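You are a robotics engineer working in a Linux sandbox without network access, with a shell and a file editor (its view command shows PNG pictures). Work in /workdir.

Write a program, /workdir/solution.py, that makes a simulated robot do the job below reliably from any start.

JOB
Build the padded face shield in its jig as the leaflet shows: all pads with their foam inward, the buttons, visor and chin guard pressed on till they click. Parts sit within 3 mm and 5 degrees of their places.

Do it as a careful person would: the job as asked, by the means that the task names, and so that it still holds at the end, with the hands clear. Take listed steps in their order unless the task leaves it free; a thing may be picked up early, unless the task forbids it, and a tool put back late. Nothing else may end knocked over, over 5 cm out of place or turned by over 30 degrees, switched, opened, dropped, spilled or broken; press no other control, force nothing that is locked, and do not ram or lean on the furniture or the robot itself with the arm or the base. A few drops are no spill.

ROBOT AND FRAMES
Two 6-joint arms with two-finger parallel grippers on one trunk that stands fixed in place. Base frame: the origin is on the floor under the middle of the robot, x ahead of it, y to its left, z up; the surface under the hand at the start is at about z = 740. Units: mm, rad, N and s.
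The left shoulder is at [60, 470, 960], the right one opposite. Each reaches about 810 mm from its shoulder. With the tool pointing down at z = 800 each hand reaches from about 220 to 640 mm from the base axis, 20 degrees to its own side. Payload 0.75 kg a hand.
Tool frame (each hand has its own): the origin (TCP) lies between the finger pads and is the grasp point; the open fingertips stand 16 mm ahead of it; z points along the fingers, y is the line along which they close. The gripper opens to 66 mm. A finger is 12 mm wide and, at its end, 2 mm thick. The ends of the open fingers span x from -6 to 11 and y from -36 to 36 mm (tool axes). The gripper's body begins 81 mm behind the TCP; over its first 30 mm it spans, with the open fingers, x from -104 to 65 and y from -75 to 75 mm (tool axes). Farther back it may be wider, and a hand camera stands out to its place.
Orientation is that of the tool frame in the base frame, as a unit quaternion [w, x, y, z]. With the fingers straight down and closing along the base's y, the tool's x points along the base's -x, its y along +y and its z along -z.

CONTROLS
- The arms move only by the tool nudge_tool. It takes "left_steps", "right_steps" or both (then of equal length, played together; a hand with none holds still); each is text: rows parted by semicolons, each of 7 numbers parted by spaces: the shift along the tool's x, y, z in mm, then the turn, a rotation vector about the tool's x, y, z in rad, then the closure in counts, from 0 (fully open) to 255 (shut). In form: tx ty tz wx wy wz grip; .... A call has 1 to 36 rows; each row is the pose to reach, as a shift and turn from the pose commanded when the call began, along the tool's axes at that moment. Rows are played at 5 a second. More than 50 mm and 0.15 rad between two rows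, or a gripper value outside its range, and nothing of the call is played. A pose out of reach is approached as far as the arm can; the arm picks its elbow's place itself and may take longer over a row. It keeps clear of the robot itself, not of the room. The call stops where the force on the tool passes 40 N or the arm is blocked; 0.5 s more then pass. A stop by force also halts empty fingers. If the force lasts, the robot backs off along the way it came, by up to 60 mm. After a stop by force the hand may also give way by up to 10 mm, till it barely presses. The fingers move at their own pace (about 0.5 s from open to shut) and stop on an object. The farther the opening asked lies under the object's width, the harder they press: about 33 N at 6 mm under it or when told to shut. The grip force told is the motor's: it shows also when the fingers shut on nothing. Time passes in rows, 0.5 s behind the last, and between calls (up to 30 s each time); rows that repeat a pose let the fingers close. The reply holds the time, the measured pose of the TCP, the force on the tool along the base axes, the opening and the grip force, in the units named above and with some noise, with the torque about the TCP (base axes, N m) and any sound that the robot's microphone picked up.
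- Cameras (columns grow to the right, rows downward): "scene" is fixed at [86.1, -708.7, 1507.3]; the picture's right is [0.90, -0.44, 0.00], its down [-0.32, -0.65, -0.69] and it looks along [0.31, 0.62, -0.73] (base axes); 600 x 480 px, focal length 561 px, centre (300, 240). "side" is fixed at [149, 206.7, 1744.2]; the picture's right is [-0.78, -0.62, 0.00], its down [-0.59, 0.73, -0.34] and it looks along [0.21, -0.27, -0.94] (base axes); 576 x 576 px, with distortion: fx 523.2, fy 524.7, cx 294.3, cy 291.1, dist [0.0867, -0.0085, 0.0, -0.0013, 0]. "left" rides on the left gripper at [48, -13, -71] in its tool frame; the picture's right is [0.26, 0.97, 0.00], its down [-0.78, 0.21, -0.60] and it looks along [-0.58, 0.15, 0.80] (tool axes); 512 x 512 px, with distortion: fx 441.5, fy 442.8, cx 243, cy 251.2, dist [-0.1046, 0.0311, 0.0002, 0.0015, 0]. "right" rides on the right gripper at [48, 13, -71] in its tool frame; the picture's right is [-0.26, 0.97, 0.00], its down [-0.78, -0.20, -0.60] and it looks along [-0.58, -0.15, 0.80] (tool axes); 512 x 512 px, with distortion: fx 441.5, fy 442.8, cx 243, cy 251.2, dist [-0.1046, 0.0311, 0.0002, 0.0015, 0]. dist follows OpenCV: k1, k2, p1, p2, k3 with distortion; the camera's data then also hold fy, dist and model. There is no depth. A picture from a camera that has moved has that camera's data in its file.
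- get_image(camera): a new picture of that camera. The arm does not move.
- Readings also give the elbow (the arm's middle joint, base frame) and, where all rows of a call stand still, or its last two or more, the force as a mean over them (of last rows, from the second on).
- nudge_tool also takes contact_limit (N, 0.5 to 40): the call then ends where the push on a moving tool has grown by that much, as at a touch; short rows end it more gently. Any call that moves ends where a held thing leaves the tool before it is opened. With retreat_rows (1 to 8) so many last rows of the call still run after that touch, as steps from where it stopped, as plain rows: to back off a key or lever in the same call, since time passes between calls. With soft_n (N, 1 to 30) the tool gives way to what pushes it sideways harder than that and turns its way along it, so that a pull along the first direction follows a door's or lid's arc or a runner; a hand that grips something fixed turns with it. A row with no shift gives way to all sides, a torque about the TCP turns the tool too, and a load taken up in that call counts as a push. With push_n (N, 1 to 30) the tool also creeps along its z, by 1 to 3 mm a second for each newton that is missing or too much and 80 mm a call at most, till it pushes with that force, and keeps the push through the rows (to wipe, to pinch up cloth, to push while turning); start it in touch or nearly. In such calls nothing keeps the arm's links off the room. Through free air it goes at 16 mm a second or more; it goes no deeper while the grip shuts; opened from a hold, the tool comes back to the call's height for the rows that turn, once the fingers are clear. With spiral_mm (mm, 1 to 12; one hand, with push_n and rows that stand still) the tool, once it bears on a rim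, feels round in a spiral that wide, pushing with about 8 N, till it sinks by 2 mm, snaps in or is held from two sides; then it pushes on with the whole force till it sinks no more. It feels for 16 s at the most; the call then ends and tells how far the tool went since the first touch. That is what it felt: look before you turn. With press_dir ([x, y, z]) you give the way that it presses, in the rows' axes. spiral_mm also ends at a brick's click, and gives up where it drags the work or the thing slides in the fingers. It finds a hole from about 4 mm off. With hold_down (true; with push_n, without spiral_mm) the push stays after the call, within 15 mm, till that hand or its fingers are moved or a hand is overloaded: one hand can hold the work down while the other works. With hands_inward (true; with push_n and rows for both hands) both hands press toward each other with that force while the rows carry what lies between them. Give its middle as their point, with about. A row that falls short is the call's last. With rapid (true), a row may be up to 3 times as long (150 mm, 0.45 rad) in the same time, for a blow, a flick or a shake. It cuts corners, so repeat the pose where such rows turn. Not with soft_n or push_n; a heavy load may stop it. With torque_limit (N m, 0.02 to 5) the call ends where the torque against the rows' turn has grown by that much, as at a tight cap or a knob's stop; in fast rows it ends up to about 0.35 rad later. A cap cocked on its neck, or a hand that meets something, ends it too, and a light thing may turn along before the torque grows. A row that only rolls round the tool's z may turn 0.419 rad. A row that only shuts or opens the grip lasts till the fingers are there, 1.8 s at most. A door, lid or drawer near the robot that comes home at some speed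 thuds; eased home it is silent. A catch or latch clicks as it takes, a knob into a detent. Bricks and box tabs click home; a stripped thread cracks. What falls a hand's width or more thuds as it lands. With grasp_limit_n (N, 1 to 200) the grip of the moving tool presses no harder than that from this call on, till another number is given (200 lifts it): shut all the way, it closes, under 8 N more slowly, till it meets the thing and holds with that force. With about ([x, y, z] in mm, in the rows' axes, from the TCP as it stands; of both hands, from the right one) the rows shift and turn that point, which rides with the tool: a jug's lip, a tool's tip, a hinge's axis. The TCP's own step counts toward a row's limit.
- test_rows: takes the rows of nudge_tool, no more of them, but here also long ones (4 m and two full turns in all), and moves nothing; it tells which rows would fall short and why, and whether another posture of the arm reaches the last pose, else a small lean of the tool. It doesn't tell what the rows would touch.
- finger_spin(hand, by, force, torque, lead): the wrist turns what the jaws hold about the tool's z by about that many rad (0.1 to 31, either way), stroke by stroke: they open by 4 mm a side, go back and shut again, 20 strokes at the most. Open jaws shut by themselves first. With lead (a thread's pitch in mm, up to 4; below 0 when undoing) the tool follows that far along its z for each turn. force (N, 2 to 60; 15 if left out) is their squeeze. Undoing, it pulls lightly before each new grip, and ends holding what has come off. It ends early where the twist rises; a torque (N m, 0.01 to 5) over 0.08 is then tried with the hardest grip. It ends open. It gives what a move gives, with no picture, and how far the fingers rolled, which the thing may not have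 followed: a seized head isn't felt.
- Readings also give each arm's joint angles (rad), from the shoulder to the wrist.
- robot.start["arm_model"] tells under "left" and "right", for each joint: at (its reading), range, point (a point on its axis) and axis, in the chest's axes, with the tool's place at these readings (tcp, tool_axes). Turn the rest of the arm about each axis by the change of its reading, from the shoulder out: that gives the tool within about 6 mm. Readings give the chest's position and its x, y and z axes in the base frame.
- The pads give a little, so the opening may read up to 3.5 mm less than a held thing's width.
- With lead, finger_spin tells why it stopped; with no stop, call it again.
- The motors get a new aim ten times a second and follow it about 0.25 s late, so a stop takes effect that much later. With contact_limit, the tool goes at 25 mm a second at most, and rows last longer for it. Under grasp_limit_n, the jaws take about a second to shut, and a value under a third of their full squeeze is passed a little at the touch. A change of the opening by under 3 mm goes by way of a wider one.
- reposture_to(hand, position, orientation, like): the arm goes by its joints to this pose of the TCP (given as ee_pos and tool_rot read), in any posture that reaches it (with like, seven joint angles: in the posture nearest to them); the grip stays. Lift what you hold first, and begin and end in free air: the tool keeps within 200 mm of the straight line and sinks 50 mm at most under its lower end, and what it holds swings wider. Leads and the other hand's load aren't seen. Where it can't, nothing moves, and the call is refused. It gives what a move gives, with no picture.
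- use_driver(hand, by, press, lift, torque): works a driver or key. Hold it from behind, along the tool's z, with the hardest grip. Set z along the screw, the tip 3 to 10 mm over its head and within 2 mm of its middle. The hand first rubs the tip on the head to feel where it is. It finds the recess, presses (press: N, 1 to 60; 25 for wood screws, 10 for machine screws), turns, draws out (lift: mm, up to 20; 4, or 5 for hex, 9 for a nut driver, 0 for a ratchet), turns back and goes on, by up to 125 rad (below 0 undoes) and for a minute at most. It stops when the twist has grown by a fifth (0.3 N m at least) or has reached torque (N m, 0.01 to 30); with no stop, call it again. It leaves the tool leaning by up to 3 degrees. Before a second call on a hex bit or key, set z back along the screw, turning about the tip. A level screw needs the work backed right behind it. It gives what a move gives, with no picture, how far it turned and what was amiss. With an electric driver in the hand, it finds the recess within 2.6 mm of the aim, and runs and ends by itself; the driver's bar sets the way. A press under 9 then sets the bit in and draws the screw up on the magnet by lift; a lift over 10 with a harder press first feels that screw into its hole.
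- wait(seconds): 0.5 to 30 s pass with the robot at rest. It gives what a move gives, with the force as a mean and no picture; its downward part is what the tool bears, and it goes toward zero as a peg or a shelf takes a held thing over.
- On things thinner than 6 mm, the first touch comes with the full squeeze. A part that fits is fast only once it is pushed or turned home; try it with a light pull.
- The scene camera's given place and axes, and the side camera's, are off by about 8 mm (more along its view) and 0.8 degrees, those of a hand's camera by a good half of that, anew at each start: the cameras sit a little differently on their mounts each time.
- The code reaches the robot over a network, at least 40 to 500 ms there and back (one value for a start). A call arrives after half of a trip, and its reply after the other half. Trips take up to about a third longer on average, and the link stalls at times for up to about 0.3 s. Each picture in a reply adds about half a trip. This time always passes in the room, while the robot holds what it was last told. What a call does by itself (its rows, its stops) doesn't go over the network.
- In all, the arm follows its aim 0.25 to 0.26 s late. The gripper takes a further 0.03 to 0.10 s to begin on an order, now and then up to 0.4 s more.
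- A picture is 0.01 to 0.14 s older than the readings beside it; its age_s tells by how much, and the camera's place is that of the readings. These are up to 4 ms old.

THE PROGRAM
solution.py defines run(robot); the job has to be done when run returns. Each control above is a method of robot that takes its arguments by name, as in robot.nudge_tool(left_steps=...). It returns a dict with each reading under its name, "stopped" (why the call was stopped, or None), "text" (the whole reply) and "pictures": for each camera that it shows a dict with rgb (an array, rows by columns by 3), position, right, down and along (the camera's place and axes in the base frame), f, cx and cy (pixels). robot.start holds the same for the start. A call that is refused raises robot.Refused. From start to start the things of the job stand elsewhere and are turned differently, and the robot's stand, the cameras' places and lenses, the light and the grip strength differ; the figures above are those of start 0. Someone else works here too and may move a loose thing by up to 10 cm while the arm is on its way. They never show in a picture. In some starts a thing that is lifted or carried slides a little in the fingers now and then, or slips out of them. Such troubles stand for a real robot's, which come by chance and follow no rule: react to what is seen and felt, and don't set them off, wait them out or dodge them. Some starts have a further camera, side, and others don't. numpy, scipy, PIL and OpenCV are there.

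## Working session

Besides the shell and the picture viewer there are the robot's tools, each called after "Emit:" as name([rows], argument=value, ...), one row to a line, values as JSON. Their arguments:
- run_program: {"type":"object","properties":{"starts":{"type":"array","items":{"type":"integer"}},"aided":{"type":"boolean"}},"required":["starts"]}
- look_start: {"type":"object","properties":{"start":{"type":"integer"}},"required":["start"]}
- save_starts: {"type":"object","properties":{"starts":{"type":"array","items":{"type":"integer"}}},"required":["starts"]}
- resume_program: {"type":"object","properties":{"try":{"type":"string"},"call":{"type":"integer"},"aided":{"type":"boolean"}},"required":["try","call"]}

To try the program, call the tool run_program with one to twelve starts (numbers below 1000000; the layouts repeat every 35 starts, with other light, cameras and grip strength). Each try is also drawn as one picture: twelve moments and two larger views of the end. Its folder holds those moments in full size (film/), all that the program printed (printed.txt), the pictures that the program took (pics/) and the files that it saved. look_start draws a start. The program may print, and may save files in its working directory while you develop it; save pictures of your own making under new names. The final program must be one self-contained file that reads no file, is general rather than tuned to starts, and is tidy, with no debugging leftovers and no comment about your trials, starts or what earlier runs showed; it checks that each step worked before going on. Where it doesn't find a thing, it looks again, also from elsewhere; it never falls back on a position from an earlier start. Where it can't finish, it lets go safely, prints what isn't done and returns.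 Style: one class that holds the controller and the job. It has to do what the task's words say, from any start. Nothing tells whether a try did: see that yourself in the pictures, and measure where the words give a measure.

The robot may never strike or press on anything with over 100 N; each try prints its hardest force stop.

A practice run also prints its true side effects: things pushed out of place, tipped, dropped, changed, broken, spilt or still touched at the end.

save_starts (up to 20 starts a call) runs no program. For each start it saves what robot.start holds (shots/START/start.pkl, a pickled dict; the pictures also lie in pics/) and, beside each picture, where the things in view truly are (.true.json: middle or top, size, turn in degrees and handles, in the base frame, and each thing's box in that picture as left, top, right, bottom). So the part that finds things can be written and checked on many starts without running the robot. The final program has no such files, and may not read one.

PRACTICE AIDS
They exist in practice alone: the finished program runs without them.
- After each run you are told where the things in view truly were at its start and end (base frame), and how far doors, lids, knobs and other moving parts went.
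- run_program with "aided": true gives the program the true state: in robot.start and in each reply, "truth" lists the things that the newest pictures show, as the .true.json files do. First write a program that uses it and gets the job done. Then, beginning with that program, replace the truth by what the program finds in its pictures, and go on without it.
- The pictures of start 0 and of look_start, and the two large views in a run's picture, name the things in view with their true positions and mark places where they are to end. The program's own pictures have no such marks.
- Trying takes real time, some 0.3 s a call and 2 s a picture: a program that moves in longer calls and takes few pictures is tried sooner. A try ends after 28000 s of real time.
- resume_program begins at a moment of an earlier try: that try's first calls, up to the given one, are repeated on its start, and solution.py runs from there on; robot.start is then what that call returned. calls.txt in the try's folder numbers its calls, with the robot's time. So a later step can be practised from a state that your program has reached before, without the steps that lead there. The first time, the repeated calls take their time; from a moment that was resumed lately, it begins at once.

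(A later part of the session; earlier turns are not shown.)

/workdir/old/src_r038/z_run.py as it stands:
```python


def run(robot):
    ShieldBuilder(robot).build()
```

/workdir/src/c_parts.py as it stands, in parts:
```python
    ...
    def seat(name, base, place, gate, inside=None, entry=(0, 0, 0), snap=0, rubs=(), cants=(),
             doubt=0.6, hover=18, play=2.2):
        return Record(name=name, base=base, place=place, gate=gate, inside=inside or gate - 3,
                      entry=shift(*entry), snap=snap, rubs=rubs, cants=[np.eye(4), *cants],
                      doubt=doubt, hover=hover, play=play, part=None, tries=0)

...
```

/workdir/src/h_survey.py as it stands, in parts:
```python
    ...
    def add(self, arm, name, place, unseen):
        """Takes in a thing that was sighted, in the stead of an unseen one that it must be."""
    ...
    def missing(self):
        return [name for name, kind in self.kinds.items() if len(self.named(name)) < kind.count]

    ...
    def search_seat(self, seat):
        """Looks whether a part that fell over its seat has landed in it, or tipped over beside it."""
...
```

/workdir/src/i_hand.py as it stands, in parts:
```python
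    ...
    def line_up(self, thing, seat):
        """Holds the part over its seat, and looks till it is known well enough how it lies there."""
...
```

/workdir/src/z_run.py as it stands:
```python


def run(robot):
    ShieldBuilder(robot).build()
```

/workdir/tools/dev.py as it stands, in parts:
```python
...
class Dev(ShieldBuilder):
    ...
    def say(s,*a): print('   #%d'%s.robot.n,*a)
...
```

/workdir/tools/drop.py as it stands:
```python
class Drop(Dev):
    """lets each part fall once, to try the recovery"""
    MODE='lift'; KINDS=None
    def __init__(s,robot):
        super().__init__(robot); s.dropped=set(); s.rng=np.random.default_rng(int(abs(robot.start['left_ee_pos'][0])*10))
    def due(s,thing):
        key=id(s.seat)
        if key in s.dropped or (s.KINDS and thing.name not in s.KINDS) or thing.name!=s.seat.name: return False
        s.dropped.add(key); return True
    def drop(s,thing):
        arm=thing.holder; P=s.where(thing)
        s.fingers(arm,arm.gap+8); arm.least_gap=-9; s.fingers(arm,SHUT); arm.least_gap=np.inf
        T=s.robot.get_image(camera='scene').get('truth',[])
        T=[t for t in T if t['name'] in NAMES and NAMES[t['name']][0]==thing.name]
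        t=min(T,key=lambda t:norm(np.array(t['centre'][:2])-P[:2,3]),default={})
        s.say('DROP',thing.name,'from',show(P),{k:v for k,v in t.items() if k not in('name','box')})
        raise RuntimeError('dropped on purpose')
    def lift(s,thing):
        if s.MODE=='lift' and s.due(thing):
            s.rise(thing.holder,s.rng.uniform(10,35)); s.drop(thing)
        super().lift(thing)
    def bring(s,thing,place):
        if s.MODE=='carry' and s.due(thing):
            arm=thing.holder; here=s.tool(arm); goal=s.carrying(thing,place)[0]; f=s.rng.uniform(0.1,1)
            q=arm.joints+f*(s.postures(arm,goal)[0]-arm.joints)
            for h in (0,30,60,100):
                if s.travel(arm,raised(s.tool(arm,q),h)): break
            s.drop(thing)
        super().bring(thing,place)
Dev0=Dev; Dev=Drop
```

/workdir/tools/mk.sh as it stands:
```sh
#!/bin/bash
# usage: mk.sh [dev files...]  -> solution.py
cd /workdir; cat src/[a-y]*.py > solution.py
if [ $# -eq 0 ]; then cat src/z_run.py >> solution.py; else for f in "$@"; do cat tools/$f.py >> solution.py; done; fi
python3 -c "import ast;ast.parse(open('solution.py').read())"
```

```bash
cd /workdir; cat tools/x11.py; wc -l tools/dev.py; cat tools/dev.py; cat tools/sb.sh tools/t.sh
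```

```text
import sys,traceback
def run(robot):
    out=sys.stdout; sys.stdout=open('trace.txt','w',buffering=1); t0=time.process_time(); b=None
    try:
        b=Dev(robot); b.verbose=1; b.build()
    except Exception: traceback.print_exc(file=sys.stdout)
    finally:
        sys.stdout.close(); sys.stdout=out
        if b: b.save()
    L=open('trace.txt').read().split('\n')
    print('calls',b.robot.n,'pics',b.np,'cpu %.0f'%(time.process_time()-t0),'setbacks',sum(l.startswith('Setback') for l in L),'stuck',sum(' stuck ' in l for l in L),L[-2][:150])
130 tools/dev.py
import pickle,time
np.set_printoptions(linewidth=220,suppress=True,precision=2)
NAMES={'shield frame':('frame',90,(-14.45,0)),'back strap':('strap',90,(16,0)),'strap button':('button',0,(0,0)),'wide pad':('wide pad',180,(0,-5)),'temple pad':('temple pad',180,(0,-5)),'shield visor':('visor',90,(31.7,0)),'chin guard':('chin guard',90,(11.5,0))}
def from_truth(t):
    n,a,(x,y)=NAMES[t['name']]; c=t['centre']
    return n,flat(c[0],c[1],c[2]-t['size'][2]/2,np.radians(t['yaw']+a))@shift(x,y,0)
def show(P): 
    return '(%.1f %.1f %.1f | %.1f %.1f yaw %.1f)'%(*P[:3,3],*np.degrees([np.arcsin(P[2,1]),-np.arcsin(P[2,0]),heading(P)]))
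LAST=[0,0]; fit0=fit
def fit(view,body,expected,spread,others,*a):
    LAST[:]=expected,spread; return fit0(view,body,expected,spread,others,*a)
class Tap:
    """robot wrapper that logs"""
    def __init__(s,r): s.r=r; s.start=r.start; s.Refused=r.Refused; s.log=[]; s.n=0; s.truth={}
    def __getattr__(s,k):
        f=getattr(s.r,k)
        def g(**kw):
            o=f(**kw); s.n+=1; s.last=o
            s.log.append((k,kw,{a:b for a,b in o.items() if a!='pictures'}))
            extra=[l for l in o['text'].split('\n') if not l.startswith(('left','right','time_s','chest','stops so far'))]
            if k!='get_image' and (o['stopped'] or extra): print('   #%d'%s.n,k,o['stopped'],extra)
            return o
        return g
class Dev(ShieldBuilder):
    verbose=1
    def __init__(s,robot):
        s.steps=[]; s.np=0; s.marks=[]; s.pics=[]; s.fits=[]; tap=Tap(robot)
        if len(robot.start.get('pictures',{}))<3:
            rows=';'.join(['0 0 -30 0 0 0 %d'%150]+['0 0 -60 0 0 0 0']*3)
            st=dict(robot.nudge_tool(left_steps=rows,right_steps=rows)); st=dict(robot.wait(seconds=1)); st['pictures']={}; T={}
            for h in ('left','right','scene'):
                r=robot.get_image(camera=h); st['pictures'][h]=r['pictures'][h]; T.update({(t['name'],tuple(t['centre'])):t for t in r.get('truth',[])})
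            st['truth']=list(T.values()); tap.start=st; s.np=3; s.pics=[None]*3
        super().__init__(tap)
    def seed(s,jig):
        s.jig=s.new_thing('jig',jig,planar(4,0.01)); s.seats=leaflet_steps()
        for t in s.robot.start['truth']:
            if t['name'] in NAMES:
                n,P=from_truth(t); s.new_thing(n,P,planar(2,0.03))
        for seat in s.seats:
            seat.done=False
            if not s.named(seat.base): continue
            seat.on=s.named(seat.base)[0]
            for t in s.named(seat.name):
                if norm(t.place[:3,3]-(s.where(seat.on)@seat.place)[:3,3])<12 and not t.base:
                    s.anchor(t,seat.place,base=seat.on); s.loosen(t,planar(0.7,0.01)); t.fitted=seat.done=True
        for t in s.things:
            if not t.base: t.place[2,3]=TABLE
        print('seeded',[(t.name,t.fitted) for t in s.things])
    def say(s,*a): print('   #%d'%s.robot.n,*a)
    def status(s,tag,thing,seat=None):
        seat=seat or s.seat
        if not (seat and hasattr(seat,'on') and thing in s.things): return
        a=thing.holder; sp=s.relation(thing,seat.on)[1]
        F=[o for k,kw,o in s.robot.log[-4:] if k!='get_image']
        print('      %-8s #%d'%(tag,s.robot.n),show(inverse(s.over(seat))@s.where(thing)),'doubt %.2f sdz %.1f'%(sideways_doubt(thing.kind.keys,sp),sp[2,2]**.5),*(('F',np.array(F[-1][a.name+'_contact_force']),'gap',a.gap) if a and F else ()))
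    seat=None
    def fill(s,seat):
        s.seat=seat
        if s.seats[0].part: s.say('frame misfit %.2f'%s.misfit(s.seats[0].part,s.seats[0]),show(inverse(s.seats[0].place)@s.relation(s.seats[0].part,s.seats[0].on)[0]),'REDO '+seat.name if seat.part else '')
        super().fill(seat)
    def pick(s,thing,plan):
        seat=s.seat; lean=np.degrees(np.pi-tilt(plan.held))
        s.say('=====',thing.name,plan.arm.name,'cost %.1f'%plan.cost,'w',plan.width,'lean %.0f'%lean,'cant %.0f'%np.degrees(tilt(seat.spin)),'skew %.0f'%np.degrees(heading(plan.taken@inverse(plan.held))),s.middle(thing).round())
        P=s.where(thing); super().pick(thing,plan)
        s.say('picked',untwist(inverse(plan.held)@s.hold(thing))[:3].round(1),'gap',plan.arm.gap)
    def stopover(s,thing,end,*a):
        c,p=super().stopover(thing,end,*a); s.say('stopover %.1f'%c,thing.name,p is not None and p[:2,3].round()); return c,p
    def line_up(s,thing,seat):
        s.status('lineup',thing)
        try: super().line_up(thing,seat)
        finally: s.status('hover',thing)
    def lower(s,thing,place,floor,most):
        s.status('gate',thing); super().lower(thing,place,floor,most)
        if floor>0 and not s.is_in(thing,s.seat): s.status('stuck',thing)
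    def let_go(s,thing,base=None):
        if base: s.status('pressed',thing)
        super().let_go(thing,base)
    def verify(s,arm,thing,seat):
        n=s.np; ok=super().verify(arm,thing,seat); s.status('end%d'%(s.np-n),thing); return ok
    def refind(s,arm,thing,*a):
        P=s.where(thing); f=super().refind(arm,thing,*a); s.say('refind',thing.name,arm.name,f,show(inverse(P)@s.where(thing)) if f else ''); return f
    def forget(s,t): s.say('forget',t.name,s.middle(t)); super().forget(t)
    def new_thing(s,name,place,spread): s.say('new',name,show(place)); return super().new_thing(name,place,spread)
    def snap(s,arm):
        s.flush(); super().snap(arm); s.np+=1
        s.cur=arm.view; s.marks=[]; s.curname='o%03d_%s'%(s.np,arm.name[0])
        s.pics.append(dict(hand=arm.name,joints=[a.joints for a in s.arms],gaps=[a.gap for a in s.arms],n=s.robot.n))
        if s.verbose: print(' pic',s.curname,'#%d'%s.robot.n,show(s.tool(arm)),'gap',arm.gap)
    cur=None
    def flush(s):
        if s.cur is None: return
        im=cv2.resize((255*(s.cur.rgb/255)**0.75).astype(np.uint8)[...,::-1],None,fx=2,fy=2,interpolation=cv2.INTER_CUBIC)
        for f in s.marks:
            for u in pixels(s.cur,f.line.xy): cv2.circle(im,tuple(((u+0.5)*2-0.5).round().astype(int).tolist()),1,(255,0,255) if f.good else (255,255,0),-1)
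        cv2.imwrite(s.curname+'.jpg',im[::-1,::-1],[cv2.IMWRITE_JPEG_QUALITY,88]); s.cur=None
    def measure(s,arm,body,wp,others,*a,**kw):
        nm=lambda body:next((k for k,v in s.kinds.items() if v.solid is body),None) or ('hand' if body is HAND_SOLID else 'forearm' if body is FOREARM_SOLID else ('fingers',round(2*min(abs(body.pieces[0][:,1])),1)))
        f=super().measure(arm,body,wp,others,*a,**kw); name=nm(body)
        if f:
            s.fits.append(dict(pic=s.np,name=name,expected=LAST[0],spread=LAST[1],others=[(nm(b),p) for b,p in others],after=inverse(s.eye(arm))@wp(s.state),eye=s.eye(arm),twist=f.twist,good=f.good,share=f.share,count=f.count,surprise=f.surprise))
            s.marks.append(f)
            if s.verbose: print('    ',name,'ok ' if f.good else 'BAD','share %.2f n %d surprise %.1f'%(f.share,f.count,f.surprise),f.twist[:3].round(1),np.degrees(f.twist[3:]).round(1))
        return f
    def step(s,arm,change,push=0.0):
        q=arm.joints; a0=arm.aim; o=super().step(arm,change,push)
        if arm.load and s.verbose: s.status('push %d'%push,arm.load)
        s.steps.append((arm.name,q,change,arm.aim,arm.joints,push,a0,s.robot.n))
        return o
    def settle(s,arm,goal,keys,*a,**kw):
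        n=s.robot.n; e=super().settle(arm,goal,keys,*a,**kw)
        if s.verbose: print('   settle %d calls, left %.2f'%(s.robot.n-n,e),(carry(s.tool(arm),keys)-carry(goal,keys)).mean(0))
        return e
    def save(s):
        s.flush(); pickle.dump(dict(start={k:v for k,v in s.robot.start.items() if k!='pictures'},log=s.robot.log,steps=s.steps,pics=s.pics,fits=s.fits,state=s.state),open('log.pkl','wb'))
    def view_pose(s,arm,target,dist,yaw,pitch):
        T=turn(2,yaw)@turn(1,np.pi+pitch); C=T@arm.camera
        T[:3,3]=np.array(target)-C[:3,3]-C[:3,2]*dist; return T
    def rel(s): return show(inverse(s.seats[0].place)@s.relation(s.seats[0].part,s.seats[0].on)[0])
    def is_centred(s,seat):
        s.seat=seat; ok=super().is_centred(seat); s.say('is_centred',ok,'misfit %.2f'%s.misfit(seat.part,seat),s.rel()); return ok
    incentre=False
    def centre(s,seat):
        s.incentre=True
        try: super().centre(seat)
        finally: s.incentre=False
    def misfit(s,thing,seat):
        m=super().misfit(thing,seat)
        if s.incentre: s.say('  centring %.2f'%m,s.rel())
        return m
#!/bin/bash
# setbacks of a run, with the last pick before each
for d in /workdir/runs/$1_start${2:-*}; do echo "== ${d##*_}"; awk '/=====/{p=$1" "$3" "$4" "$5} /^Setback|Traceback/{s=p" -> "substr($0,10,70); if(s!=o){if(n>1)print "      x"n; print "  "s; n=0} o=s; n++} END{if(n>1)print "      x"n}' $d/trace.txt; done
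#!/bin/bash
# short trace: t.sh RUN_start [grep -v extra]
f=$(ls -d /workdir/runs/$1* | head -1)/trace.txt
grep -v -E "^ pic|^     [a-z(].* (ok |BAD)|^   settle|push [0-9]|hover  |gate  |rub  ${2:+|$2}" $f | cut -c1-170
```

```bash
cd /workdir; cp -r src old/src_w041; python3 - <<'E'
s=open('tools/drop.py').read()
s=s.replace("    MODE='lift'; KINDS=None","    KINDS=('wide pad','temple pad','button','chin guard')")
s=s.replace("        s.dropped.add(key); return True","        s.dropped.add(key); return True\n    @property\n    def MODE(s): return s.modes[[id(x) for x in s.seats].index(id(s.seat))]")
s=s.replace("*10))\n","*10)); s.modes=s.rng.choice(['seat','carry','none'],12,p=[.25,.25,.5])\n",1)
s=s.replace("Dev0=Dev;","    def line_up(s,thing,seat):\n        super().line_up(thing,seat)\n        if s.MODE=='seat' and s.due(thing): s.drop(thing)\n    def search_seat(s,seat):\n        super().search_seat(seat); s.say('search_seat',seat.name,seat.name not in s.missing())\nDev0=Dev;")
open('tools/drop2.py','w').write(s)
E
cat tools/drop2.py | head -14; tools/mk.sh dev drop2 x11
```

```text
class Drop(Dev):
    """lets each part fall once, to try the recovery"""
    KINDS=('wide pad','temple pad','button','chin guard')
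    def __init__(s,robot):
        super().__init__(robot); s.dropped=set(); s.rng=np.random.default_rng(int(abs(robot.start['left_ee_pos'][0])*10)); s.modes=s.rng.choice(['seat','carry','none'],12,p=[.25,.25,.5])
    def due(s,thing):
        key=id(s.seat)
        if key in s.dropped or (s.KINDS and thing.name not in s.KINDS) or thing.name!=s.seat.name: return False
        s.dropped.add(key); return True
    @property
    def MODE(s): return s.modes[[id(x) for x in s.seats].index(id(s.seat))]
    def drop(s,thing):
        arm=thing.holder; P=s.where(thing)
        s.fingers(arm,arm.gap+8); arm.least_gap=-9; s.fingers(arm,SHUT); arm.least_gap=np.inf
```

Emit:
run_program(starts=[0,1,2,4,5,6,7,8], aided=true)

```text
start 0: the program ran to its end; ended at 2530 s after 1148 calls; force stops 0; side effects: none; picture: runs/041_start0/film.png
truly, at the start (base frame, mm): shield frame middle [347.0, 224.0, 753.0], turned 171.0 degrees; back strap middle [558.0, 225.0, 747.0], turned 48.0 degrees; wide pad middle [600.0, -379.0, 749.0], turned -42.0 degrees; wide pad middle [440.0, -192.0, 749.0], turned -50.0 degrees; wide pad middle [526.0, -223.0, 749.0], turned 158.0 degrees; wide pad middle [310.0, -257.0, 749.0], turned 95.0 degrees; temple pad middle [581.0, -224.0, 749.0], turned 86.0 degrees; temple pad middle [270.0, -197.0, 749.0], turned -156.0 degrees; strap button middle [286.0, -359.0, 746.0], turned 140.0 degrees; strap button middle [291.0, -102.0, 746.0], turned -160.0 degrees; shield visor middle [431.0, -449.0, 820.0], turned 166.0 degrees; chin guard middle [377.0, -275.0, 747.0], turned 90.0 degrees
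truly, at the end (base frame, mm): shield frame middle [476.0, -20.0, 761.0], turned -90.0 degrees; back strap middle [377.0, -20.0, 763.0], turned -90.0 degrees; wide pad middle [360.0, -20.0, 763.0], turned 90.0 degrees; wide pad middle [532.0, -19.0, 759.0], turned -90.0 degrees; wide pad middle [513.0, -67.0, 759.0], turned -135.0 degrees; wide pad middle [512.0, 27.0, 759.0], turned -45.0 degrees; temple pad middle [464.0, 47.0, 759.0], turned 0.0 degrees; temple pad middle [445.0, -80.0, 757.0], turned -178.0 degrees; strap button middle [394.0, -93.0, 775.0], turned 176.0 degrees; strap button middle [393.0, 51.0, 775.0], turned -130.0 degrees; shield visor middle [431.0, -449.0, 820.0], turned 166.0 degrees; chin guard middle [377.0, -275.0, 747.0], turned 90.0 degrees; clip packet middle [410.0, -580.0, 751.0], turned -95.0 degrees; ear saver bundle middle [320.0, -630.0, 750.0], turned -86.0 degrees; elastic roll middle [410.0, -680.0, 750.0], turned -90.0 degrees; pad packet middle [510.0, -640.0, 751.0], turned -95.0 degrees
calls 1148 pics 353 cpu 703 setbacks 11 stuck 0 Not done: fit the temple pad, fit the visor, fit the chin guard.

start 1: the program ran to its end; ended at 2701 s after 1312 calls; force stops 0; side effects: none; picture: runs/041_start1/film.png
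truly, at the start (base frame, mm): shield frame middle [312.0, 395.0, 753.0], turned -82.0 degrees; back strap middle [511.0, 280.0, 747.0], turned -50.0 degrees; wide pad middle [235.0, 141.0, 749.0], turned -177.0 degrees; wide pad middle [598.0, 92.0, 749.0], turned -28.0 degrees; wide pad middle [280.0, -108.0, 749.0], turned 77.0 degrees; wide pad middle [344.0, -356.0, 749.0], turned -2.0 degrees; temple pad middle [280.0, -403.0, 749.0], turned 56.0 degrees; temple pad middle [325.0, -249.0, 749.0], turned 159.0 degrees; strap button middle [297.0, -59.0, 746.0], turned 177.0 degrees; strap button middle [318.0, 248.0, 746.0], turned -82.0 degrees; shield visor middle [458.0, -155.0, 820.0], turned -166.0 degrees; chin guard middle [482.0, -336.0, 747.0], turned 50.0 degrees
truly, at the end (base frame, mm): shield frame middle [426.0, 82.0, 761.0], turned -89.0 degrees; back strap middle [327.0, 80.0, 763.0], turned -89.0 degrees; wide pad middle [483.0, 83.0, 759.0], turned -89.0 degrees; wide pad middle [464.0, 35.0, 759.0], turned -134.0 degrees; wide pad middle [462.0, 130.0, 759.0], turned -44.0 degrees; wide pad middle [310.0, 79.0, 763.0], turned 91.0 degrees; temple pad middle [424.0, -165.0, 749.0], turned 132.0 degrees; temple pad middle [414.0, 148.0, 759.0], turned 1.0 degrees; strap button middle [342.0, 152.0, 775.0], turned -111.0 degrees; strap button middle [345.0, 8.0, 775.0], turned 91.0 degrees; shield visor middle [472.0, 2.0, 784.0], turned -175.0 degrees; chin guard middle [482.0, -336.0, 747.0], turned 50.0 degrees; clip packet middle [360.0, -480.0, 751.0], turned -95.0 degrees; ear saver bundle middle [270.0, -530.0, 750.0], turned -86.0 degrees; elastic roll middle [360.0, -580.0, 750.0], turned -90.0 degrees; pad packet middle [460.0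, -540.0, 751.0], turned -95.0 degrees
calls 1312 pics 342 cpu 584 setbacks 13 stuck 6 Not done: fit the temple pad, fit the visor, fit the chin guard.

start 2: the program ran to its end; ended at 1196 s after 771 calls; force stops 0; side effects: none; picture: runs/041_start2/film.png
truly, at the start (base frame, mm): shield frame middle [361.0, 318.0, 753.0], turned -173.0 degrees; back strap middle [602.0, 263.0, 747.0], turned -157.0 degrees; wide pad middle [393.0, -267.0, 749.0], turned 103.0 degrees; wide pad middle [546.0, -312.0, 749.0], turned -154.0 degrees; wide pad middle [434.0, -364.0, 749.0], turned 175.0 degrees; wide pad middle [320.0, -200.0, 749.0], turned 105.0 degrees; temple pad middle [416.0, -134.0, 749.0], turned -134.0 degrees; temple pad middle [352.0, -360.0, 749.0], turned 53.0 degrees; strap button middle [250.0, -16.0, 746.0], turned 155.0 degrees; strap button middle [466.0, -140.0, 746.0], turned 55.0 degrees; shield visor middle [668.0, -247.0, 820.0], turned -83.0 degrees; chin guard middle [630.0, -50.0, 747.0], turned -117.0 degrees; clip packet middle [410.0, -530.0, 751.0], turned -95.0 degrees; ear saver bundle middle [320.0, -580.0, 750.0], turned -86.0 degrees; pad packet middle [510.0, -590.0, 751.0], turned -95.0 degrees
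truly, at the end (base frame, mm): shield frame middle [476.0, 31.0, 761.0], turned -89.0 degrees; back strap middle [377.0, 30.0, 763.0], turned -90.0 degrees; wide pad middle [393.0, -267.0, 749.0], turned 103.0 degrees; wide pad middle [546.0, -312.0, 749.0], turned -154.0 degrees; wide pad middle [434.0, -364.0, 749.0], turned 175.0 degrees; wide pad middle [320.0, -200.0, 749.0], turned 105.0 degrees; temple pad middle [416.0, -134.0, 749.0], turned -134.0 degrees; temple pad middle [352.0, -360.0, 749.0], turned 53.0 degrees; strap button middle [393.0, 102.0, 775.0], turned -48.0 degrees; strap button middle [366.0, -136.0, 749.0], turned -90.0 degrees; shield visor middle [668.0, -247.0, 820.0], turned -83.0 degrees; chin guard middle [630.0, -50.0, 747.0], turned -117.0 degrees; ear saver bundle middle [320.0, -580.0, 750.0], turned -86.0 degrees; clip packet middle [410.0, -530.0, 751.0], turned -95.0 degrees; elastic roll middle [410.0, -630.0, 750.0], turned -90.0 degrees; pad packet middle [510.0, -590.0, 751.0], turned -95.0 degrees
calls 771 pics 165 cpu 245 setbacks 8 stuck 21 Not done: fit the button, fit the wide pad, fit the wide pad, fit the wide pad, fit the wide pad, fit the temple pad, fit the temple pad, fit the viso

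start 4: the program ran to its end; ended at 1741 s after 1139 calls; force stops 0; side effects: none; picture: runs/041_start4/film.png
truly, at the start (base frame, mm): shield frame middle [392.0, 356.0, 753.0], turned 42.0 degrees; back strap middle [638.0, 304.0, 747.0], turned 118.0 degrees; wide pad middle [371.0, 91.0, 749.0], turned -75.0 degrees; wide pad middle [321.0, -289.0, 749.0], turned -123.0 degrees; wide pad middle [509.0, -130.0, 749.0], turned 43.0 degrees; wide pad middle [559.0, -229.0, 749.0], turned 97.0 degrees; temple pad middle [562.0, -304.0, 749.0], turned 81.0 degrees; temple pad middle [368.0, -72.0, 749.0], turned 23.0 degrees; strap button middle [361.0, -120.0, 746.0], turned 37.0 degrees; strap button middle [318.0, -118.0, 746.0], turned -156.0 degrees; shield visor middle [652.0, -116.0, 820.0], turned 103.0 degrees; chin guard middle [413.0, -389.0, 747.0], turned -171.0 degrees; clip packet middle [460.0, -480.0, 751.0], turned -95.0 degrees; ear saver bundle middle [370.0, -530.0, 750.0], turned -86.0 degrees
truly, at the end (base frame, mm): shield frame middle [525.0, 81.0, 761.0], turned -90.0 degrees; back strap middle [427.0, 80.0, 763.0], turned -90.0 degrees; wide pad middle [582.0, 82.0, 759.0], turned -90.0 degrees; wide pad middle [410.0, 81.0, 763.0], turned 90.0 degrees; wide pad middle [562.0, 129.0, 759.0], turned -45.0 degrees; wide pad middle [563.0, 34.0, 759.0], turned -135.0 degrees; temple pad middle [515.0, 148.0, 759.0], turned 0.0 degrees; temple pad middle [527.0, 122.0, 757.0], turned 15.0 degrees; strap button middle [442.0, 152.0, 775.0], turned -36.0 degrees; strap button middle [443.0, 8.0, 775.0], turned 95.0 degrees; shield visor middle [652.0, -116.0, 820.0], turned 103.0 degrees; chin guard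 middle [413.0, -389.0, 747.0], turned -171.0 degrees; ear saver bundle middle [370.0, -530.0, 750.0], turned -86.0 degrees; clip packet middle [460.0, -480.0, 751.0], turned -95.0 degrees; elastic roll middle [460.0, -580.0, 750.0], turned -90.0 degrees; pad packet middle [560.0, -540.0, 751.0], turned -95.0 degrees
calls 1139 pics 245 cpu 382 setbacks 14 stuck 19 Not done: fit the temple pad, fit the visor, fit the chin guard.

start 5: the program ran to its end; ended at 1182 s after 661 calls; force stops 0; side effects: none; picture: runs/041_start5/film.png
truly, at the start (base frame, mm): shield frame middle [476.0, 227.0, 753.0], turned 89.0 degrees; back strap middle [685.0, 202.0, 747.0], turned -121.0 degrees; wide pad middle [326.0, -94.0, 749.0], turned 118.0 degrees; wide pad middle [450.0, -529.0, 749.0], turned 132.0 degrees; wide pad middle [480.0, -309.0, 749.0], turned 132.0 degrees; wide pad middle [386.0, -477.0, 749.0], turned -39.0 degrees; temple pad middle [411.0, -278.0, 749.0], turned 119.0 degrees; temple pad middle [691.0, -173.0, 749.0], turned 124.0 degrees; strap button middle [530.0, -263.0, 746.0], turned 37.0 degrees; strap button middle [484.0, 97.0, 746.0], turned 60.0 degrees; shield visor middle [629.0, -328.0, 820.0], turned -96.0 degrees; chin guard middle [437.0, -398.0, 747.0], turned 15.0 degrees
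truly, at the end (base frame, mm): shield frame middle [526.0, -71.0, 761.0], turned -91.0 degrees; back strap middle [427.0, -70.0, 763.0], turned -91.0 degrees; wide pad middle [563.0, -24.0, 759.0], turned -46.0 degrees; wide pad middle [582.0, -73.0, 759.0], turned -91.0 degrees; wide pad middle [561.0, -120.0, 759.0], turned -136.0 degrees; wide pad middle [422.0, -70.0, 757.0], turned 88.0 degrees; temple pad middle [411.0, -278.0, 749.0], turned 119.0 degrees; temple pad middle [691.0, -173.0, 749.0], turned 124.0 degrees; strap button middle [442.0, -142.0, 775.0], turned -159.0 degrees; strap button middle [445.0, 2.0, 775.0], turned 86.0 degrees; shield visor middle [629.0, -328.0, 820.0], turned -96.0 degrees; chin guard middle [437.0, -398.0, 747.0], turned 15.0 degrees; ear saver bundle middle [370.0, -680.0, 750.0], turned -86.0 degrees; clip packet middle [460.0, -630.0, 751.0], turned -95.0 degrees; elastic roll middle [460.0, -730.0, 750.0], turned -90.0 degrees
calls 661 pics 151 cpu 284 setbacks 9 stuck 5 Not done: fit the wide pad, fit the temple pad, fit the temple pad, fit the visor, fit the chin guard.

start 6: the program ran to its end; ended at 763 s after 344 calls; force stops 0; side effects: none; picture: runs/041_start6/film.png
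truly, at the start (base frame, mm): shield frame middle [401.0, 216.0, 753.0], turned -3.0 degrees; back strap middle [568.0, 140.0, 747.0], turned -90.0 degrees; wide pad middle [455.0, -219.0, 749.0], turned -29.0 degrees; wide pad middle [397.0, -270.0, 749.0], turned -173.0 degrees; wide pad middle [464.0, -349.0, 749.0], turned 159.0 degrees; wide pad middle [315.0, -268.0, 749.0], turned 19.0 degrees; temple pad middle [304.0, -14.0, 749.0], turned 71.0 degrees; temple pad middle [557.0, -222.0, 749.0], turned 13.0 degrees; strap button middle [296.0, -143.0, 746.0], turned 62.0 degrees; strap button middle [391.0, 78.0, 746.0], turned 117.0 degrees; shield visor middle [631.0, -350.0, 820.0], turned -155.0 degrees; chin guard middle [508.0, -491.0, 747.0], turned -149.0 degrees; leaflet middle [769.0, -38.0, 873.0], turned -84.0 degrees
truly, at the end (base frame, mm): shield frame middle [475.0, -70.0, 761.0], turned -90.0 degrees; back strap middle [376.0, -70.0, 763.0], turned -90.0 degrees; wide pad middle [455.0, -219.0, 749.0], turned -29.0 degrees; wide pad middle [397.0, -270.0, 749.0], turned -173.0 degrees; wide pad middle [464.0, -349.0, 749.0], turned 159.0 degrees; wide pad middle [516.0, -86.0, 757.0], turned -81.0 degrees; temple pad middle [304.0, -14.0, 749.0], turned 71.0 degrees; temple pad middle [557.0, -222.0, 749.0], turned 13.0 degrees; strap button middle [393.0, 3.0, 775.0], turned -18.0 degrees; strap button middle [393.0, -141.0, 775.0], turned 1.0 degrees; shield visor middle [631.0, -350.0, 820.0], turned -155.0 degrees; chin guard middle [508.0, -491.0, 747.0], turned -149.0 degrees; clip packet middle [410.0, -630.0, 751.0], turned -95.0 degrees; ear saver bundle middle [320.0, -680.0, 750.0], turned -86.0 degrees; elastic roll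 middle [410.0, -730.0, 750.0], turned -90.0 degrees; pad packet middle [510.0, -690.0, 751.0], turned -95.0 degrees
calls 344 pics 88 cpu 215 setbacks 9 stuck 0 Not done: fit the wide pad, fit the wide pad, fit the wide pad, fit the wide pad, fit the temple pad, fit the temple pad, fit the visor, fit the chin

start 7: the program ran to its end; ended at 1255 s after 664 calls; force stops 0; side effects: none; picture: runs/041_start7/film.png
truly, at the start (base frame, mm): shield frame middle [360.0, 310.0, 753.0], turned -114.0 degrees; back strap middle [581.0, 298.0, 747.0], turned -127.0 degrees; wide pad middle [295.0, 38.0, 749.0], turned 179.0 degrees; wide pad middle [272.0, -179.0, 749.0], turned -26.0 degrees; wide pad middle [458.0, -159.0, 749.0], turned -18.0 degrees; wide pad middle [511.0, -178.0, 749.0], turned 98.0 degrees; temple pad middle [373.0, -472.0, 749.0], turned -155.0 degrees; temple pad middle [370.0, -266.0, 749.0], turned 100.0 degrees; strap button middle [519.0, 136.0, 746.0], turned -59.0 degrees; strap button middle [308.0, -110.0, 746.0], turned -128.0 degrees; shield visor middle [492.0, -321.0, 820.0], turned -27.0 degrees; chin guard middle [620.0, -172.0, 747.0], turned -34.0 degrees; clip packet middle [410.0, -580.0, 751.0], turned -95.0 degrees; pad packet middle [510.0, -640.0, 751.0], turned -95.0 degrees; ear saver bundle middle [320.0, -630.0, 750.0], turned -86.0 degrees; elastic roll middle [410.0, -680.0, 750.0], turned -90.0 degrees
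truly, at the end (base frame, mm): shield frame middle [475.0, -20.0, 761.0], turned -90.0 degrees; back strap middle [376.0, -20.0, 763.0], turned -90.0 degrees; wide pad middle [295.0, 38.0, 749.0], turned 179.0 degrees; wide pad middle [272.0, -179.0, 749.0], turned -26.0 degrees; wide pad middle [458.0, -159.0, 749.0], turned -18.0 degrees; wide pad middle [511.0, -178.0, 749.0], turned 98.0 degrees; temple pad middle [373.0, -472.0, 749.0], turned -155.0 degrees; temple pad middle [370.0, -266.0, 749.0], turned 100.0 degrees; strap button middle [398.0, 152.0, 748.0], turned 1.0 degrees; strap button middle [308.0, -110.0, 746.0], turned -128.0 degrees; shield visor middle [492.0, -321.0, 820.0], turned -27.0 degrees; chin guard middle [620.0, -172.0, 747.0], turned -34.0 degrees; clip packet middle [410.0, -580.0, 751.0], turned -95.0 degrees; ear saver bundle middle [320.0, -630.0, 750.0], turned -86.0 degrees; elastic roll middle [410.0, -680.0, 750.0], turned -90.0 degrees; pad packet middle [510.0, -640.0, 751.0], turned -95.0 degrees
calls 664 pics 146 cpu 244 setbacks 8 stuck 14 Not done: fit the button, fit the button, fit the wide pad, fit the wide pad, fit the wide pad, fit the wide pad, fit the temple pad, fit the temple p

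start 8: the program ran to its end; ended at 1392 s after 642 calls; force stops 0; side effects: none; picture: runs/041_start8/film.png
truly, at the start (base frame, mm): shield frame middle [345.0, 297.0, 753.0], turned 72.0 degrees; back strap middle [715.0, 352.0, 747.0], turned -35.0 degrees; wide pad middle [454.0, -440.0, 749.0], turned -84.0 degrees; wide pad middle [515.0, -239.0, 749.0], turned 118.0 degrees; wide pad middle [378.0, -358.0, 749.0], turned 87.0 degrees; wide pad middle [329.0, -309.0, 749.0], turned 173.0 degrees; temple pad middle [313.0, -423.0, 749.0], turned 144.0 degrees; temple pad middle [582.0, -358.0, 749.0], turned 35.0 degrees; strap button middle [252.0, -136.0, 746.0], turned -155.0 degrees; strap button middle [504.0, 198.0, 746.0], turned -172.0 degrees; shield visor middle [626.0, -196.0, 820.0], turned 90.0 degrees; chin guard middle [346.0, -206.0, 747.0], turned -75.0 degrees; clip packet middle [410.0, -530.0, 751.0], turned -95.0 degrees
truly, at the end (base frame, mm): shield frame middle [475.0, 30.0, 761.0], turned -90.0 degrees; back strap middle [377.0, 29.0, 763.0], turned -90.0 degrees; wide pad middle [448.0, -22.0, 757.0], turned 167.0 degrees; wide pad middle [511.0, -18.0, 759.0], turned -135.0 degrees; wide pad middle [511.0, 78.0, 759.0], turned -45.0 degrees; wide pad middle [531.0, 29.0, 759.0], turned -90.0 degrees; temple pad middle [313.0, -423.0, 749.0], turned 144.0 degrees; temple pad middle [582.0, -358.0, 749.0], turned 35.0 degrees; strap button middle [393.0, -43.0, 775.0], turned 2.0 degrees; strap button middle [392.0, 101.0, 775.0], turned -88.0 degrees; shield visor middle [493.0, -428.0, 820.0], turned 120.0 degrees; chin guard middle [346.0, -206.0, 747.0], turned -75.0 degrees; ear saver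 bundle middle [320.0, -580.0, 750.0], turned -86.0 degrees; clip packet middle [410.0, -530.0, 751.0], turned -95.0 degrees; elastic roll middle [410.0, -630.0, 750.0], turned -90.0 degrees; pad packet middle [510.0, -590.0, 751.0], turned -95.0 degrees
calls 642 pics 146 cpu 470 setbacks 14 stuck 3 Not done: fit the wide pad, fit the temple pad, fit the temple pad, fit the visor, fit the chin guard.
```

```bash
cd /workdir; for s in 0 1 2 4 5 6 7 8; do echo "== $s"; grep -E "DROP|^Setback|search_seat|=====| new " runs/041_start$s/trace.txt | awk '/DROP/{f=1} f' | cut -c1-190 | sed -e "s/'size'.*'yaw'/yaw/" | awk '{k=$0; sub(/^ *#[0-9]+/,"",k); print}' | head -48; done 2>&1 | cut -c1-170 > /tmp/o.txt; wc /tmp/o.txt; grep -E "==  ?[0-9]|DROP|search_seat" /tmp/o.txt
```

```text
  236  2690 14508 /tmp/o.txt
== 0
   #150 DROP button from (396.7 53.0 787.5 | -0.0 -0.3 yaw 30.1) {'centre': [391.0, 75.0, 754.0], yaw: 172.0, 'tilt': 0, 'foot_top_z': [748.0, 761.0]}
   #163 search_seat button False
   #318 DROP wide pad from (520.0 29.8 771.9 | 2.2 -0.3 yaw 135.0) {'centre': [513.0, 26.0, 759.0], yaw: -45.0, 'tilt': 3, 'foot_top_z': [749.0, 768.0]}
   #342 search_seat wide pad False
   #427 DROP wide pad from (533.4 -182.8 772.6 | -0.7 0.8 yaw -3.8) {'centre': [530.0, -178.0, 749.0], yaw: 176.0, 'tilt': 0, 'foot_top_z': [740.0, 757.0]}
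   #594 DROP temple pad from (452.6 -96.5 777.7 | -0.1 -0.4 yaw 3.3) {'centre': [445.0, -80.0, 757.0], yaw: -178.0, 'tilt': 90, 'foot_top_z': [748.0, 766.0]}
   #615 search_seat temple pad False
   #696 search_seat temple pad False
   #778 search_seat temple pad False
   #857 search_seat temple pad False
   #934 search_seat temple pad False
   #1014 search_seat temple pad False
   #1090 search_seat temple pad False
== 1
   #226 DROP button from (335.9 80.3 784.6 | -1.3 5.1 yaw 161.0) {'centre': [342.0, 81.0, 754.0], yaw: 89.0, 'tilt': 0, 'foot_top_z': [748.0, 761.0]}
   #608 DROP wide pad from (498.3 -75.1 798.1 | -10.1 10.0 yaw 75.7) {'centre': [498.0, -72.0, 749.0], yaw: -99.0, 'tilt': 0, 'foot_top_z': [740.0, 757.0]}
   #689 DROP wide pad from (437.0 -90.7 763.1 | 5.7 -2.6 yaw 52.6) {'centre': [436.0, -86.0, 749.0], yaw: -127.0, 'tilt': 0, 'foot_top_z': [740.0, 757.0]}
   #837 DROP temple pad from (418.7 -171.6 769.6 | 0.1 6.9 yaw -48.2) {'centre': [424.0, -165.0, 749.0], yaw: 132.0, 'tilt': 0, 'foot_top_z': [740.0, 757.0]}
== 2
   #206 DROP button from (448.3 -103.8 779.2 | 0.7 -0.1 yaw 133.0) {'centre': [443.0, -109.0, 749.0], yaw: -9.0, 'tilt': 90, 'foot_top_z': [738.0, 759.0]}
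== 4
   #159 DROP button from (418.3 25.9 774.3 | -0.4 -10.2 yaw 70.0) {'centre': [361.0, -120.0, 746.0], yaw: 37.0, 'tilt': 0, 'foot_top_z': [740.0, 753.0]}
   #244 DROP button from (468.3 -45.8 784.4 | -2.4 4.2 yaw 70.1) {'centre': [523.0, -107.0, 746.0], yaw: 103.0, 'tilt': 0, 'foot_top_z': [740.0, 753.0]}
   #255 search_seat button False
   #602 DROP temple pad from (520.4 151.4 774.2 | -0.7 -1.6 yaw 179.4) {'centre': [516.0, 134.0, 757.0], yaw: 19.0, 'tilt': 90, 'foot_top_z': [748.0, 766.0]}
   #624 search_seat temple pad False
   #644 search_seat temple pad False
== 5
   #602 DROP wide pad from (406.6 -64.7 780.3 | -0.6 -0.0 yaw -90.4) {'centre': [422.0, -70.0, 757.0], yaw: 88.0, 'tilt': 90, 'foot_top_z': [748.0, 766.0]}
   #625 search_seat wide pad True
== 6
   #160 DROP button from (396.4 4.7 789.9 | 0.1 1.0 yaw 119.9) {'centre': [354.0, 28.0, 754.0], yaw: 11.0, 'tilt': 0, 'foot_top_z': [748.0, 761.0]}
   #172 search_seat button False
   #280 DROP wide pad from (528.3 -83.6 773.5 | -1.4 2.6 yaw 99.8) {'centre': [516.0, -86.0, 757.0], yaw: -81.0, 'tilt': 0, 'foot_top_z': [748.0, 765.0]}
   #301 search_seat wide pad False
== 7
   #136 DROP button from (491.5 102.4 778.2 | -0.4 -0.2 yaw 107.4) {'centre': [494.0, 116.0, 749.0], yaw: -52.0, 'tilt': 90, 'foot_top_z': [740.0, 757.0]}
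== 8
   #153 DROP button from (398.9 100.3 790.7 | 0.3 -0.4 yaw 149.8) {'centre': [318.0, 149.0, 746.0], yaw: -39.0, 'tilt': 0, 'foot_top_z': [740.0, 753.0]}
   #165 search_seat button False
   #230 DROP button from (400.4 -44.8 791.7 | 1.0 -0.8 yaw 149.7) {'centre': [392.0, -41.0, 776.0], yaw: -18.0, 'tilt': 0, 'foot_top_z': [769.0, 782.0]}
   #242 search_seat button False
   #510 DROP wide pad from (558.8 -178.5 769.5 | -1.3 6.7 yaw 62.6) {'centre': [546.0, -173.0, 749.0], yaw: -117.0, 'tilt': 0, 'foot_top_z': [740.0, 757.0]}
   #604 DROP wide pad from (450.8 -47.7 777.0 | -0.8 1.6 yaw -25.9) {'centre': [448.0, -22.0, 757.0], yaw: 167.0, 'tilt': 90, 'foot_top_z': [748.0, 766.0]}
```

```bash
cd /workdir; for s in 1 2 7; do sed -n "/^== $s/,/^== /p" /tmp/o.txt | head -34 | cut -c1-130; done; tools/sb.sh 041
```

```text
== 1
   #226 DROP button from (335.9 80.3 784.6 | -1.3 5.1 yaw 161.0) {'centre': [342.0, 81.0, 754.0], yaw: 89.0, 'tilt': 0, 'foot_top_
Setback: dropped on purpose.
   #230 new button (339.6 76.2 739.8 | 0.0 -0.0 yaw -9.2)
   #233 ===== button left cost 1.5 w 17.0 lean 0 cant 0 skew -0 [338.  79.]
   #276 ===== button left cost 1.6 w 17.0 lean 7 cant 0 skew 0 [315. 246.]
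   #363 ===== wide pad left cost 1.8 w 18.0 lean 7 cant 0 skew 0 [231. 136.]
   #412 ===== wide pad left cost 3.2 w 18.0 lean 14 cant 0 skew 0 [ 273. -109.]
Setback: the wide pad is not home.
   #472 ===== wide pad left cost 1.8 w 18.0 lean 0 cant 0 skew -0 [465. 122.]
Setback: the wide pad is not home.
   #515 ===== wide pad left cost 1.7 w 18.0 lean 7 cant 0 skew -0 [463. 124.]
   #591 ===== wide pad right cost 3.1 w 18.0 lean 21 cant 0 skew 0 [ 339. -356.]
   #608 DROP wide pad from (498.3 -75.1 798.1 | -10.1 10.0 yaw 75.7) {'centre': [498.0, -72.0, 749.0], yaw: -99.0, 'tilt': 0, 'foo
Setback: dropped on purpose.
   #613 new wide pad (498.9 -76.0 739.0 | -0.2 0.1 yaw 80.8)
   #617 ===== wide pad left cost 11.6 w 18.0 lean 21 cant 0 skew 17 [596.  91.]
   #673 ===== wide pad right cost 4.6 w 36.0 lean 21 cant 0 skew -0 [497. -76.]
   #689 DROP wide pad from (437.0 -90.7 763.1 | 5.7 -2.6 yaw 52.6) {'centre': [436.0, -86.0, 749.0], yaw: -127.0, 'tilt': 0, 'foot
Setback: dropped on purpose.
   #693 new wide pad (436.4 -91.8 738.1 | -1.1 0.7 yaw 53.3)
   #695 ===== wide pad right cost 2.6 w 18.0 lean 7 cant 0 skew 0 [434. -90.]
   #742 ===== temple pad right cost 2.2 w 18.0 lean 14 cant 0 skew 0 [ 319. -254.]
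   #769 ===== temple pad left cost 4.3 w 24.0 lean 21 cant 0 skew -0 [251. -99.]
   #822 ===== temple pad right cost 2.1 w 18.0 lean 21 cant 0 skew 0 [ 273. -404.]
   #837 DROP temple pad from (418.7 -171.6 769.6 | 0.1 6.9 yaw -48.2) {'centre': [424.0, -165.0, 749.0], yaw: 132.0, 'tilt': 0, 'f
Setback: dropped on purpose.
   #842 new temple pad (416.3 -170.4 740.5 | 0.1 -0.1 yaw -48.8)
Setback: things are not where they were.
Setback: things are not where they were.
Setback: things are not where they were.
   #1076 new chin guard (470.4 -331.7 740.0 | 0.0 -0.0 yaw 139.2)
Setback: things are not where they were.
Setback: things are not where they were.
== 2
   #206 DROP button from (448.3 -103.8 779.2 | 0.7 -0.1 yaw 133.0) {'centre': [443.0, -109.0, 749.0], yaw: -9.0, 'tilt': 90, 'foot
Setback: dropped on purpose.
   #210 new button (449.4 -106.4 739.4 | -0.3 0.1 yaw -9.4)
   #212 ===== button right cost 1.5 w 17.0 lean 0 cant 0 skew -0 [ 449. -106.]
Setback: the button does not go in.
   #364 ===== button left cost 1.9 w 17.0 lean 21 cant 0 skew 0 [311. -99.]
Setback: the button is held amiss.
   #477 ===== button right cost 1.5 w 17.0 lean 7 cant 0 skew 150 [281. -41.]
Setback: the button cannot be lined up.
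   #553 ===== button right cost 1.7 w 17.0 lean 14 cant 0 skew 0 [313. -40.]
Setback: the button is held amiss.
   #612 ===== button right cost 1.5 w 17.0 lean 7 cant 0 skew 120 [ 373. -126.]
Setback: the fingers have missed the button.
   #628 ===== button right cost 1.5 w 17.0 lean 7 cant 0 skew 0 [ 371. -125.]
Setback: the button is not where it was.
   #636 ===== button right cost 1.7 w 17.0 lean 14 cant 0 skew 30 [ 370. -118.]
Setback: the button does not go in.
== 4
== 7
   #136 DROP button from (491.5 102.4 778.2 | -0.4 -0.2 yaw 107.4) {'centre': [494.0, 116.0, 749.0], yaw: -52.0, 'tilt': 90, 'foot
Setback: dropped on purpose.
   #141 new button (496.7 106.4 739.0 | -0.0 0.0 yaw -9.3)
   #143 ===== button left cost 1.6 w 17.0 lean 7 cant 0 skew 0 [496. 107.]
Setback: the button cannot be lined up.
   #263 ===== button left cost 1.7 w 17.0 lean 14 cant 0 skew 0 [402. 139.]
Setback: the button cannot be lined up.
   #314 ===== button left cost 1.5 w 17.0 lean 0 cant 0 skew 120 [401. 141.]
Setback: the fingers have missed the button.
   #330 ===== button left cost 1.5 w 17.0 lean 7 cant 0 skew 0 [400. 140.]
Setback: the button is held amiss.
   #406 ===== button left cost 1.5 w 17.0 lean 7 cant 0 skew 0 [401. 140.]
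Setback: the button cannot be lined up.
   #452 ===== button left cost 1.7 w 17.0 lean 14 cant 0 skew 90 [400. 140.]
Setback: the button does not go in.
   #606 ===== button left cost 1.6 w 17.0 lean 7 cant 0 skew 90 [400. 138.]
Setback: the button is held amiss.
== 8
== start0
  #126 button left cost -> dropped on purpose.
  #294 wide pad right -> dropped on purpose.
  #411 wide pad right -> dropped on purpose.
  #579 temple pad right -> dropped on purpose.
  #579 temple pad right -> no temple pad is found.
      x7
== start1
  #207 button left cost -> dropped on purpose.
  #412 wide pad left -> the wide pad is not home.
  #472 wide pad left -> the wide pad is not home.
  #591 wide pad right -> dropped on purpose.
  #673 wide pad right -> dropped on purpose.
  #822 temple pad right -> dropped on purpose.
  #822 temple pad right -> things are not where they were.
      x7
== start2
  #185 button right cost -> dropped on purpose.
  #212 button right cost -> the button does not go in.
  #364 button left cost -> the button is held amiss.
  #477 button right cost -> the button cannot be lined up.
  #553 button right cost -> the button is held amiss.
  #612 button right cost -> the fingers have missed the button.
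  #628 button right cost -> the button is not where it was.
  #636 button right cost -> the button does not go in.
== start4
  #140 button left cost -> dropped on purpose.
  #227 button right cost -> dropped on purpose.
  #577 temple pad left -> dropped on purpose.
  #577 temple pad left -> the right arm has no free way.
  #699 temple pad left -> the temple pad does not go in.
  #860 temple pad left -> the temple pad does not go in.
  #1004 temple pad left -> the temple pad cannot be reached.
      x8
== start5
  #83 frame left cost -> the left arm was stopped: stopped in row 7 (left hand): the held thing
  #575 wide pad right -> dropped on purpose.
  #575 wide pad right -> the wide pad cannot be reached.
      x7
== start6
  #141 button left cost -> dropped on purpose.
  #263 wide pad right -> dropped on purpose.
  #263 wide pad right -> the wide pad cannot be reached.
      x7
== start7
  #121 button left cost -> dropped on purpose.
  #143 button left cost -> the button cannot be lined up.
  #263 button left cost -> the button cannot be lined up.
  #314 button left cost -> the fingers have missed the button.
  #330 button left cost -> the button is held amiss.
  #406 button left cost -> the button cannot be lined up.
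  #452 button left cost -> the button does not go in.
  #606 button left cost -> the button is held amiss.
== start8
  #131 button left cost -> dropped on purpose.
  #211 button right cost -> dropped on purpose.
  #268 wide pad right -> the wide pad is not where it was.
  #268 wide pad right -> things are not where they were.
  #314 wide pad left -> the wide pad is not home.
  #491 wide pad right -> dropped on purpose.
  #590 wide pad right -> dropped on purpose.
  #590 wide pad right -> the wide pad cannot be reached.
      x7
```

```bash
cd /workdir; tools/t.sh 041_start1 | grep -n -E "visor|DROP|Setback" | head -30; tools/t.sh 041_start1 | awk '/#822 =====/{f=1} f' | head -30
```

```text
11:   #21 new visor (461.1 -187.1 740.0 | 0.0 -0.0 yaw -76.1)
32:   #226 DROP button from (335.9 80.3 784.6 | -1.3 5.1 yaw 161.0) {'centre': [342.0, 81.0, 754.0], 'size': [17.0, 17.0, 13.0], 'yaw': 89.0, 'tilt': 0, 'foot_top_z': [748.0
33:Setback: dropped on purpose.
64:Setback: the wide pad is not home.
74:Setback: the wide pad is not home.
88:   #608 DROP wide pad from (498.3 -75.1 798.1 | -10.1 10.0 yaw 75.7) {'centre': [498.0, -72.0, 749.0], 'size': [36.0, 18.0, 18.0], 'yaw': -99.0, 'tilt': 0, 'foot_top_z': 
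89:Setback: dropped on purpose.
93:   #617 refind visor left True (1.8 -0.5 0.0 | 0.0 -0.0 yaw -1.9)
104:   #689 DROP wide pad from (437.0 -90.7 763.1 | 5.7 -2.6 yaw 52.6) {'centre': [436.0, -86.0, 749.0], 'size': [36.0, 18.0, 18.0], 'yaw': -127.0, 'tilt': 0, 'foot_top_z': [
105:Setback: dropped on purpose.
128:   #837 DROP temple pad from (418.7 -171.6 769.6 | 0.1 6.9 yaw -48.2) {'centre': [424.0, -165.0, 749.0], 'size': [24.0, 18.0, 18.0], 'yaw': 132.0, 'tilt': 0, 'foot_top_z'
129:Setback: dropped on purpose.
132:   #842 refind visor right False 
133:   #842 forget visor [ 458.1  -165.05]
135:Setback: things are not where they were.
137:Setback: things are not where they were.
139:Setback: things are not where they were.
144:Setback: things are not where they were.
146:Setback: things are not where they were.
149:Setback: things are not where they were.
153:Setback: things are not where they were.
154:Not done: fit the temple pad, fit the visor, fit the chin guard.
   #822 ===== temple pad right cost 2.1 w 18.0 lean 21 cant 0 skew 0 [ 273. -404.]
   #831 picked [ 1.   0.  -1.6] gap 17.3
      lineup   #833 (-142.9 -406.7 21.3 | -0.5 1.1 yaw -124.7) doubt 1.30 sdz 1.2 F [ 0.2 -0.7 -7.6] gap 17.3
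   #837 DROP temple pad from (418.7 -171.6 769.6 | 0.1 6.9 yaw -48.2) {'centre': [424.0, -165.0, 749.0], 'size': [24.0, 18.0, 18.0], 'yaw': 132.0, 'tilt': 0, 'foot_top_z'
Setback: dropped on purpose.
   #837 forget temple pad [ 421.52 -171.22]
   #839 frame misfit 1.17 (0.2 1.2 -0.3 | -0.1 0.2 yaw 1.0) 
   #842 refind visor right False 
   #842 forget visor [ 458.1  -165.05]
   #842 new temple pad (416.3 -170.4 740.5 | 0.1 -0.1 yaw -48.8)
Setback: things are not where they were.
   #904 frame misfit 1.32 (0.5 1.4 -0.5 | 0.0 0.2 yaw 1.2) 
Setback: things are not where they were.
   #966 frame misfit 1.30 (0.5 1.4 -0.5 | 0.1 0.3 yaw 1.2) 
Setback: things are not where they were.
   #1034 frame misfit 1.29 (0.5 1.3 -0.4 | 0.0 0.2 yaw 1.2) 
   #1038 refind chin guard right False 
   #1038 forget chin guard [ 474.53 -336.05]
   #1076 new chin guard (470.4 -331.7 740.0 | 0.0 -0.0 yaw 139.2)
Setback: things are not where they were.
   #1102 frame misfit 1.29 (0.5 1.3 -0.4 | 0.0 0.2 yaw 1.2) 
Setback: things are not where they were.
   #1171 frame misfit 1.29 (0.5 1.3 -0.4 | 0.0 0.3 yaw 1.2) 
   #1175 refind chin guard right False 
Setback: things are not where they were.
   #1242 frame misfit 1.28 (0.5 1.3 -0.4 | 0.0 0.3 yaw 1.2) 
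   #1246 refind chin guard right False 
   #1246 forget chin guard [ 474.98 -336.05]
Setback: things are not where they were.
Not done: fit the temple pad, fit the visor, fit the chin guard.
```

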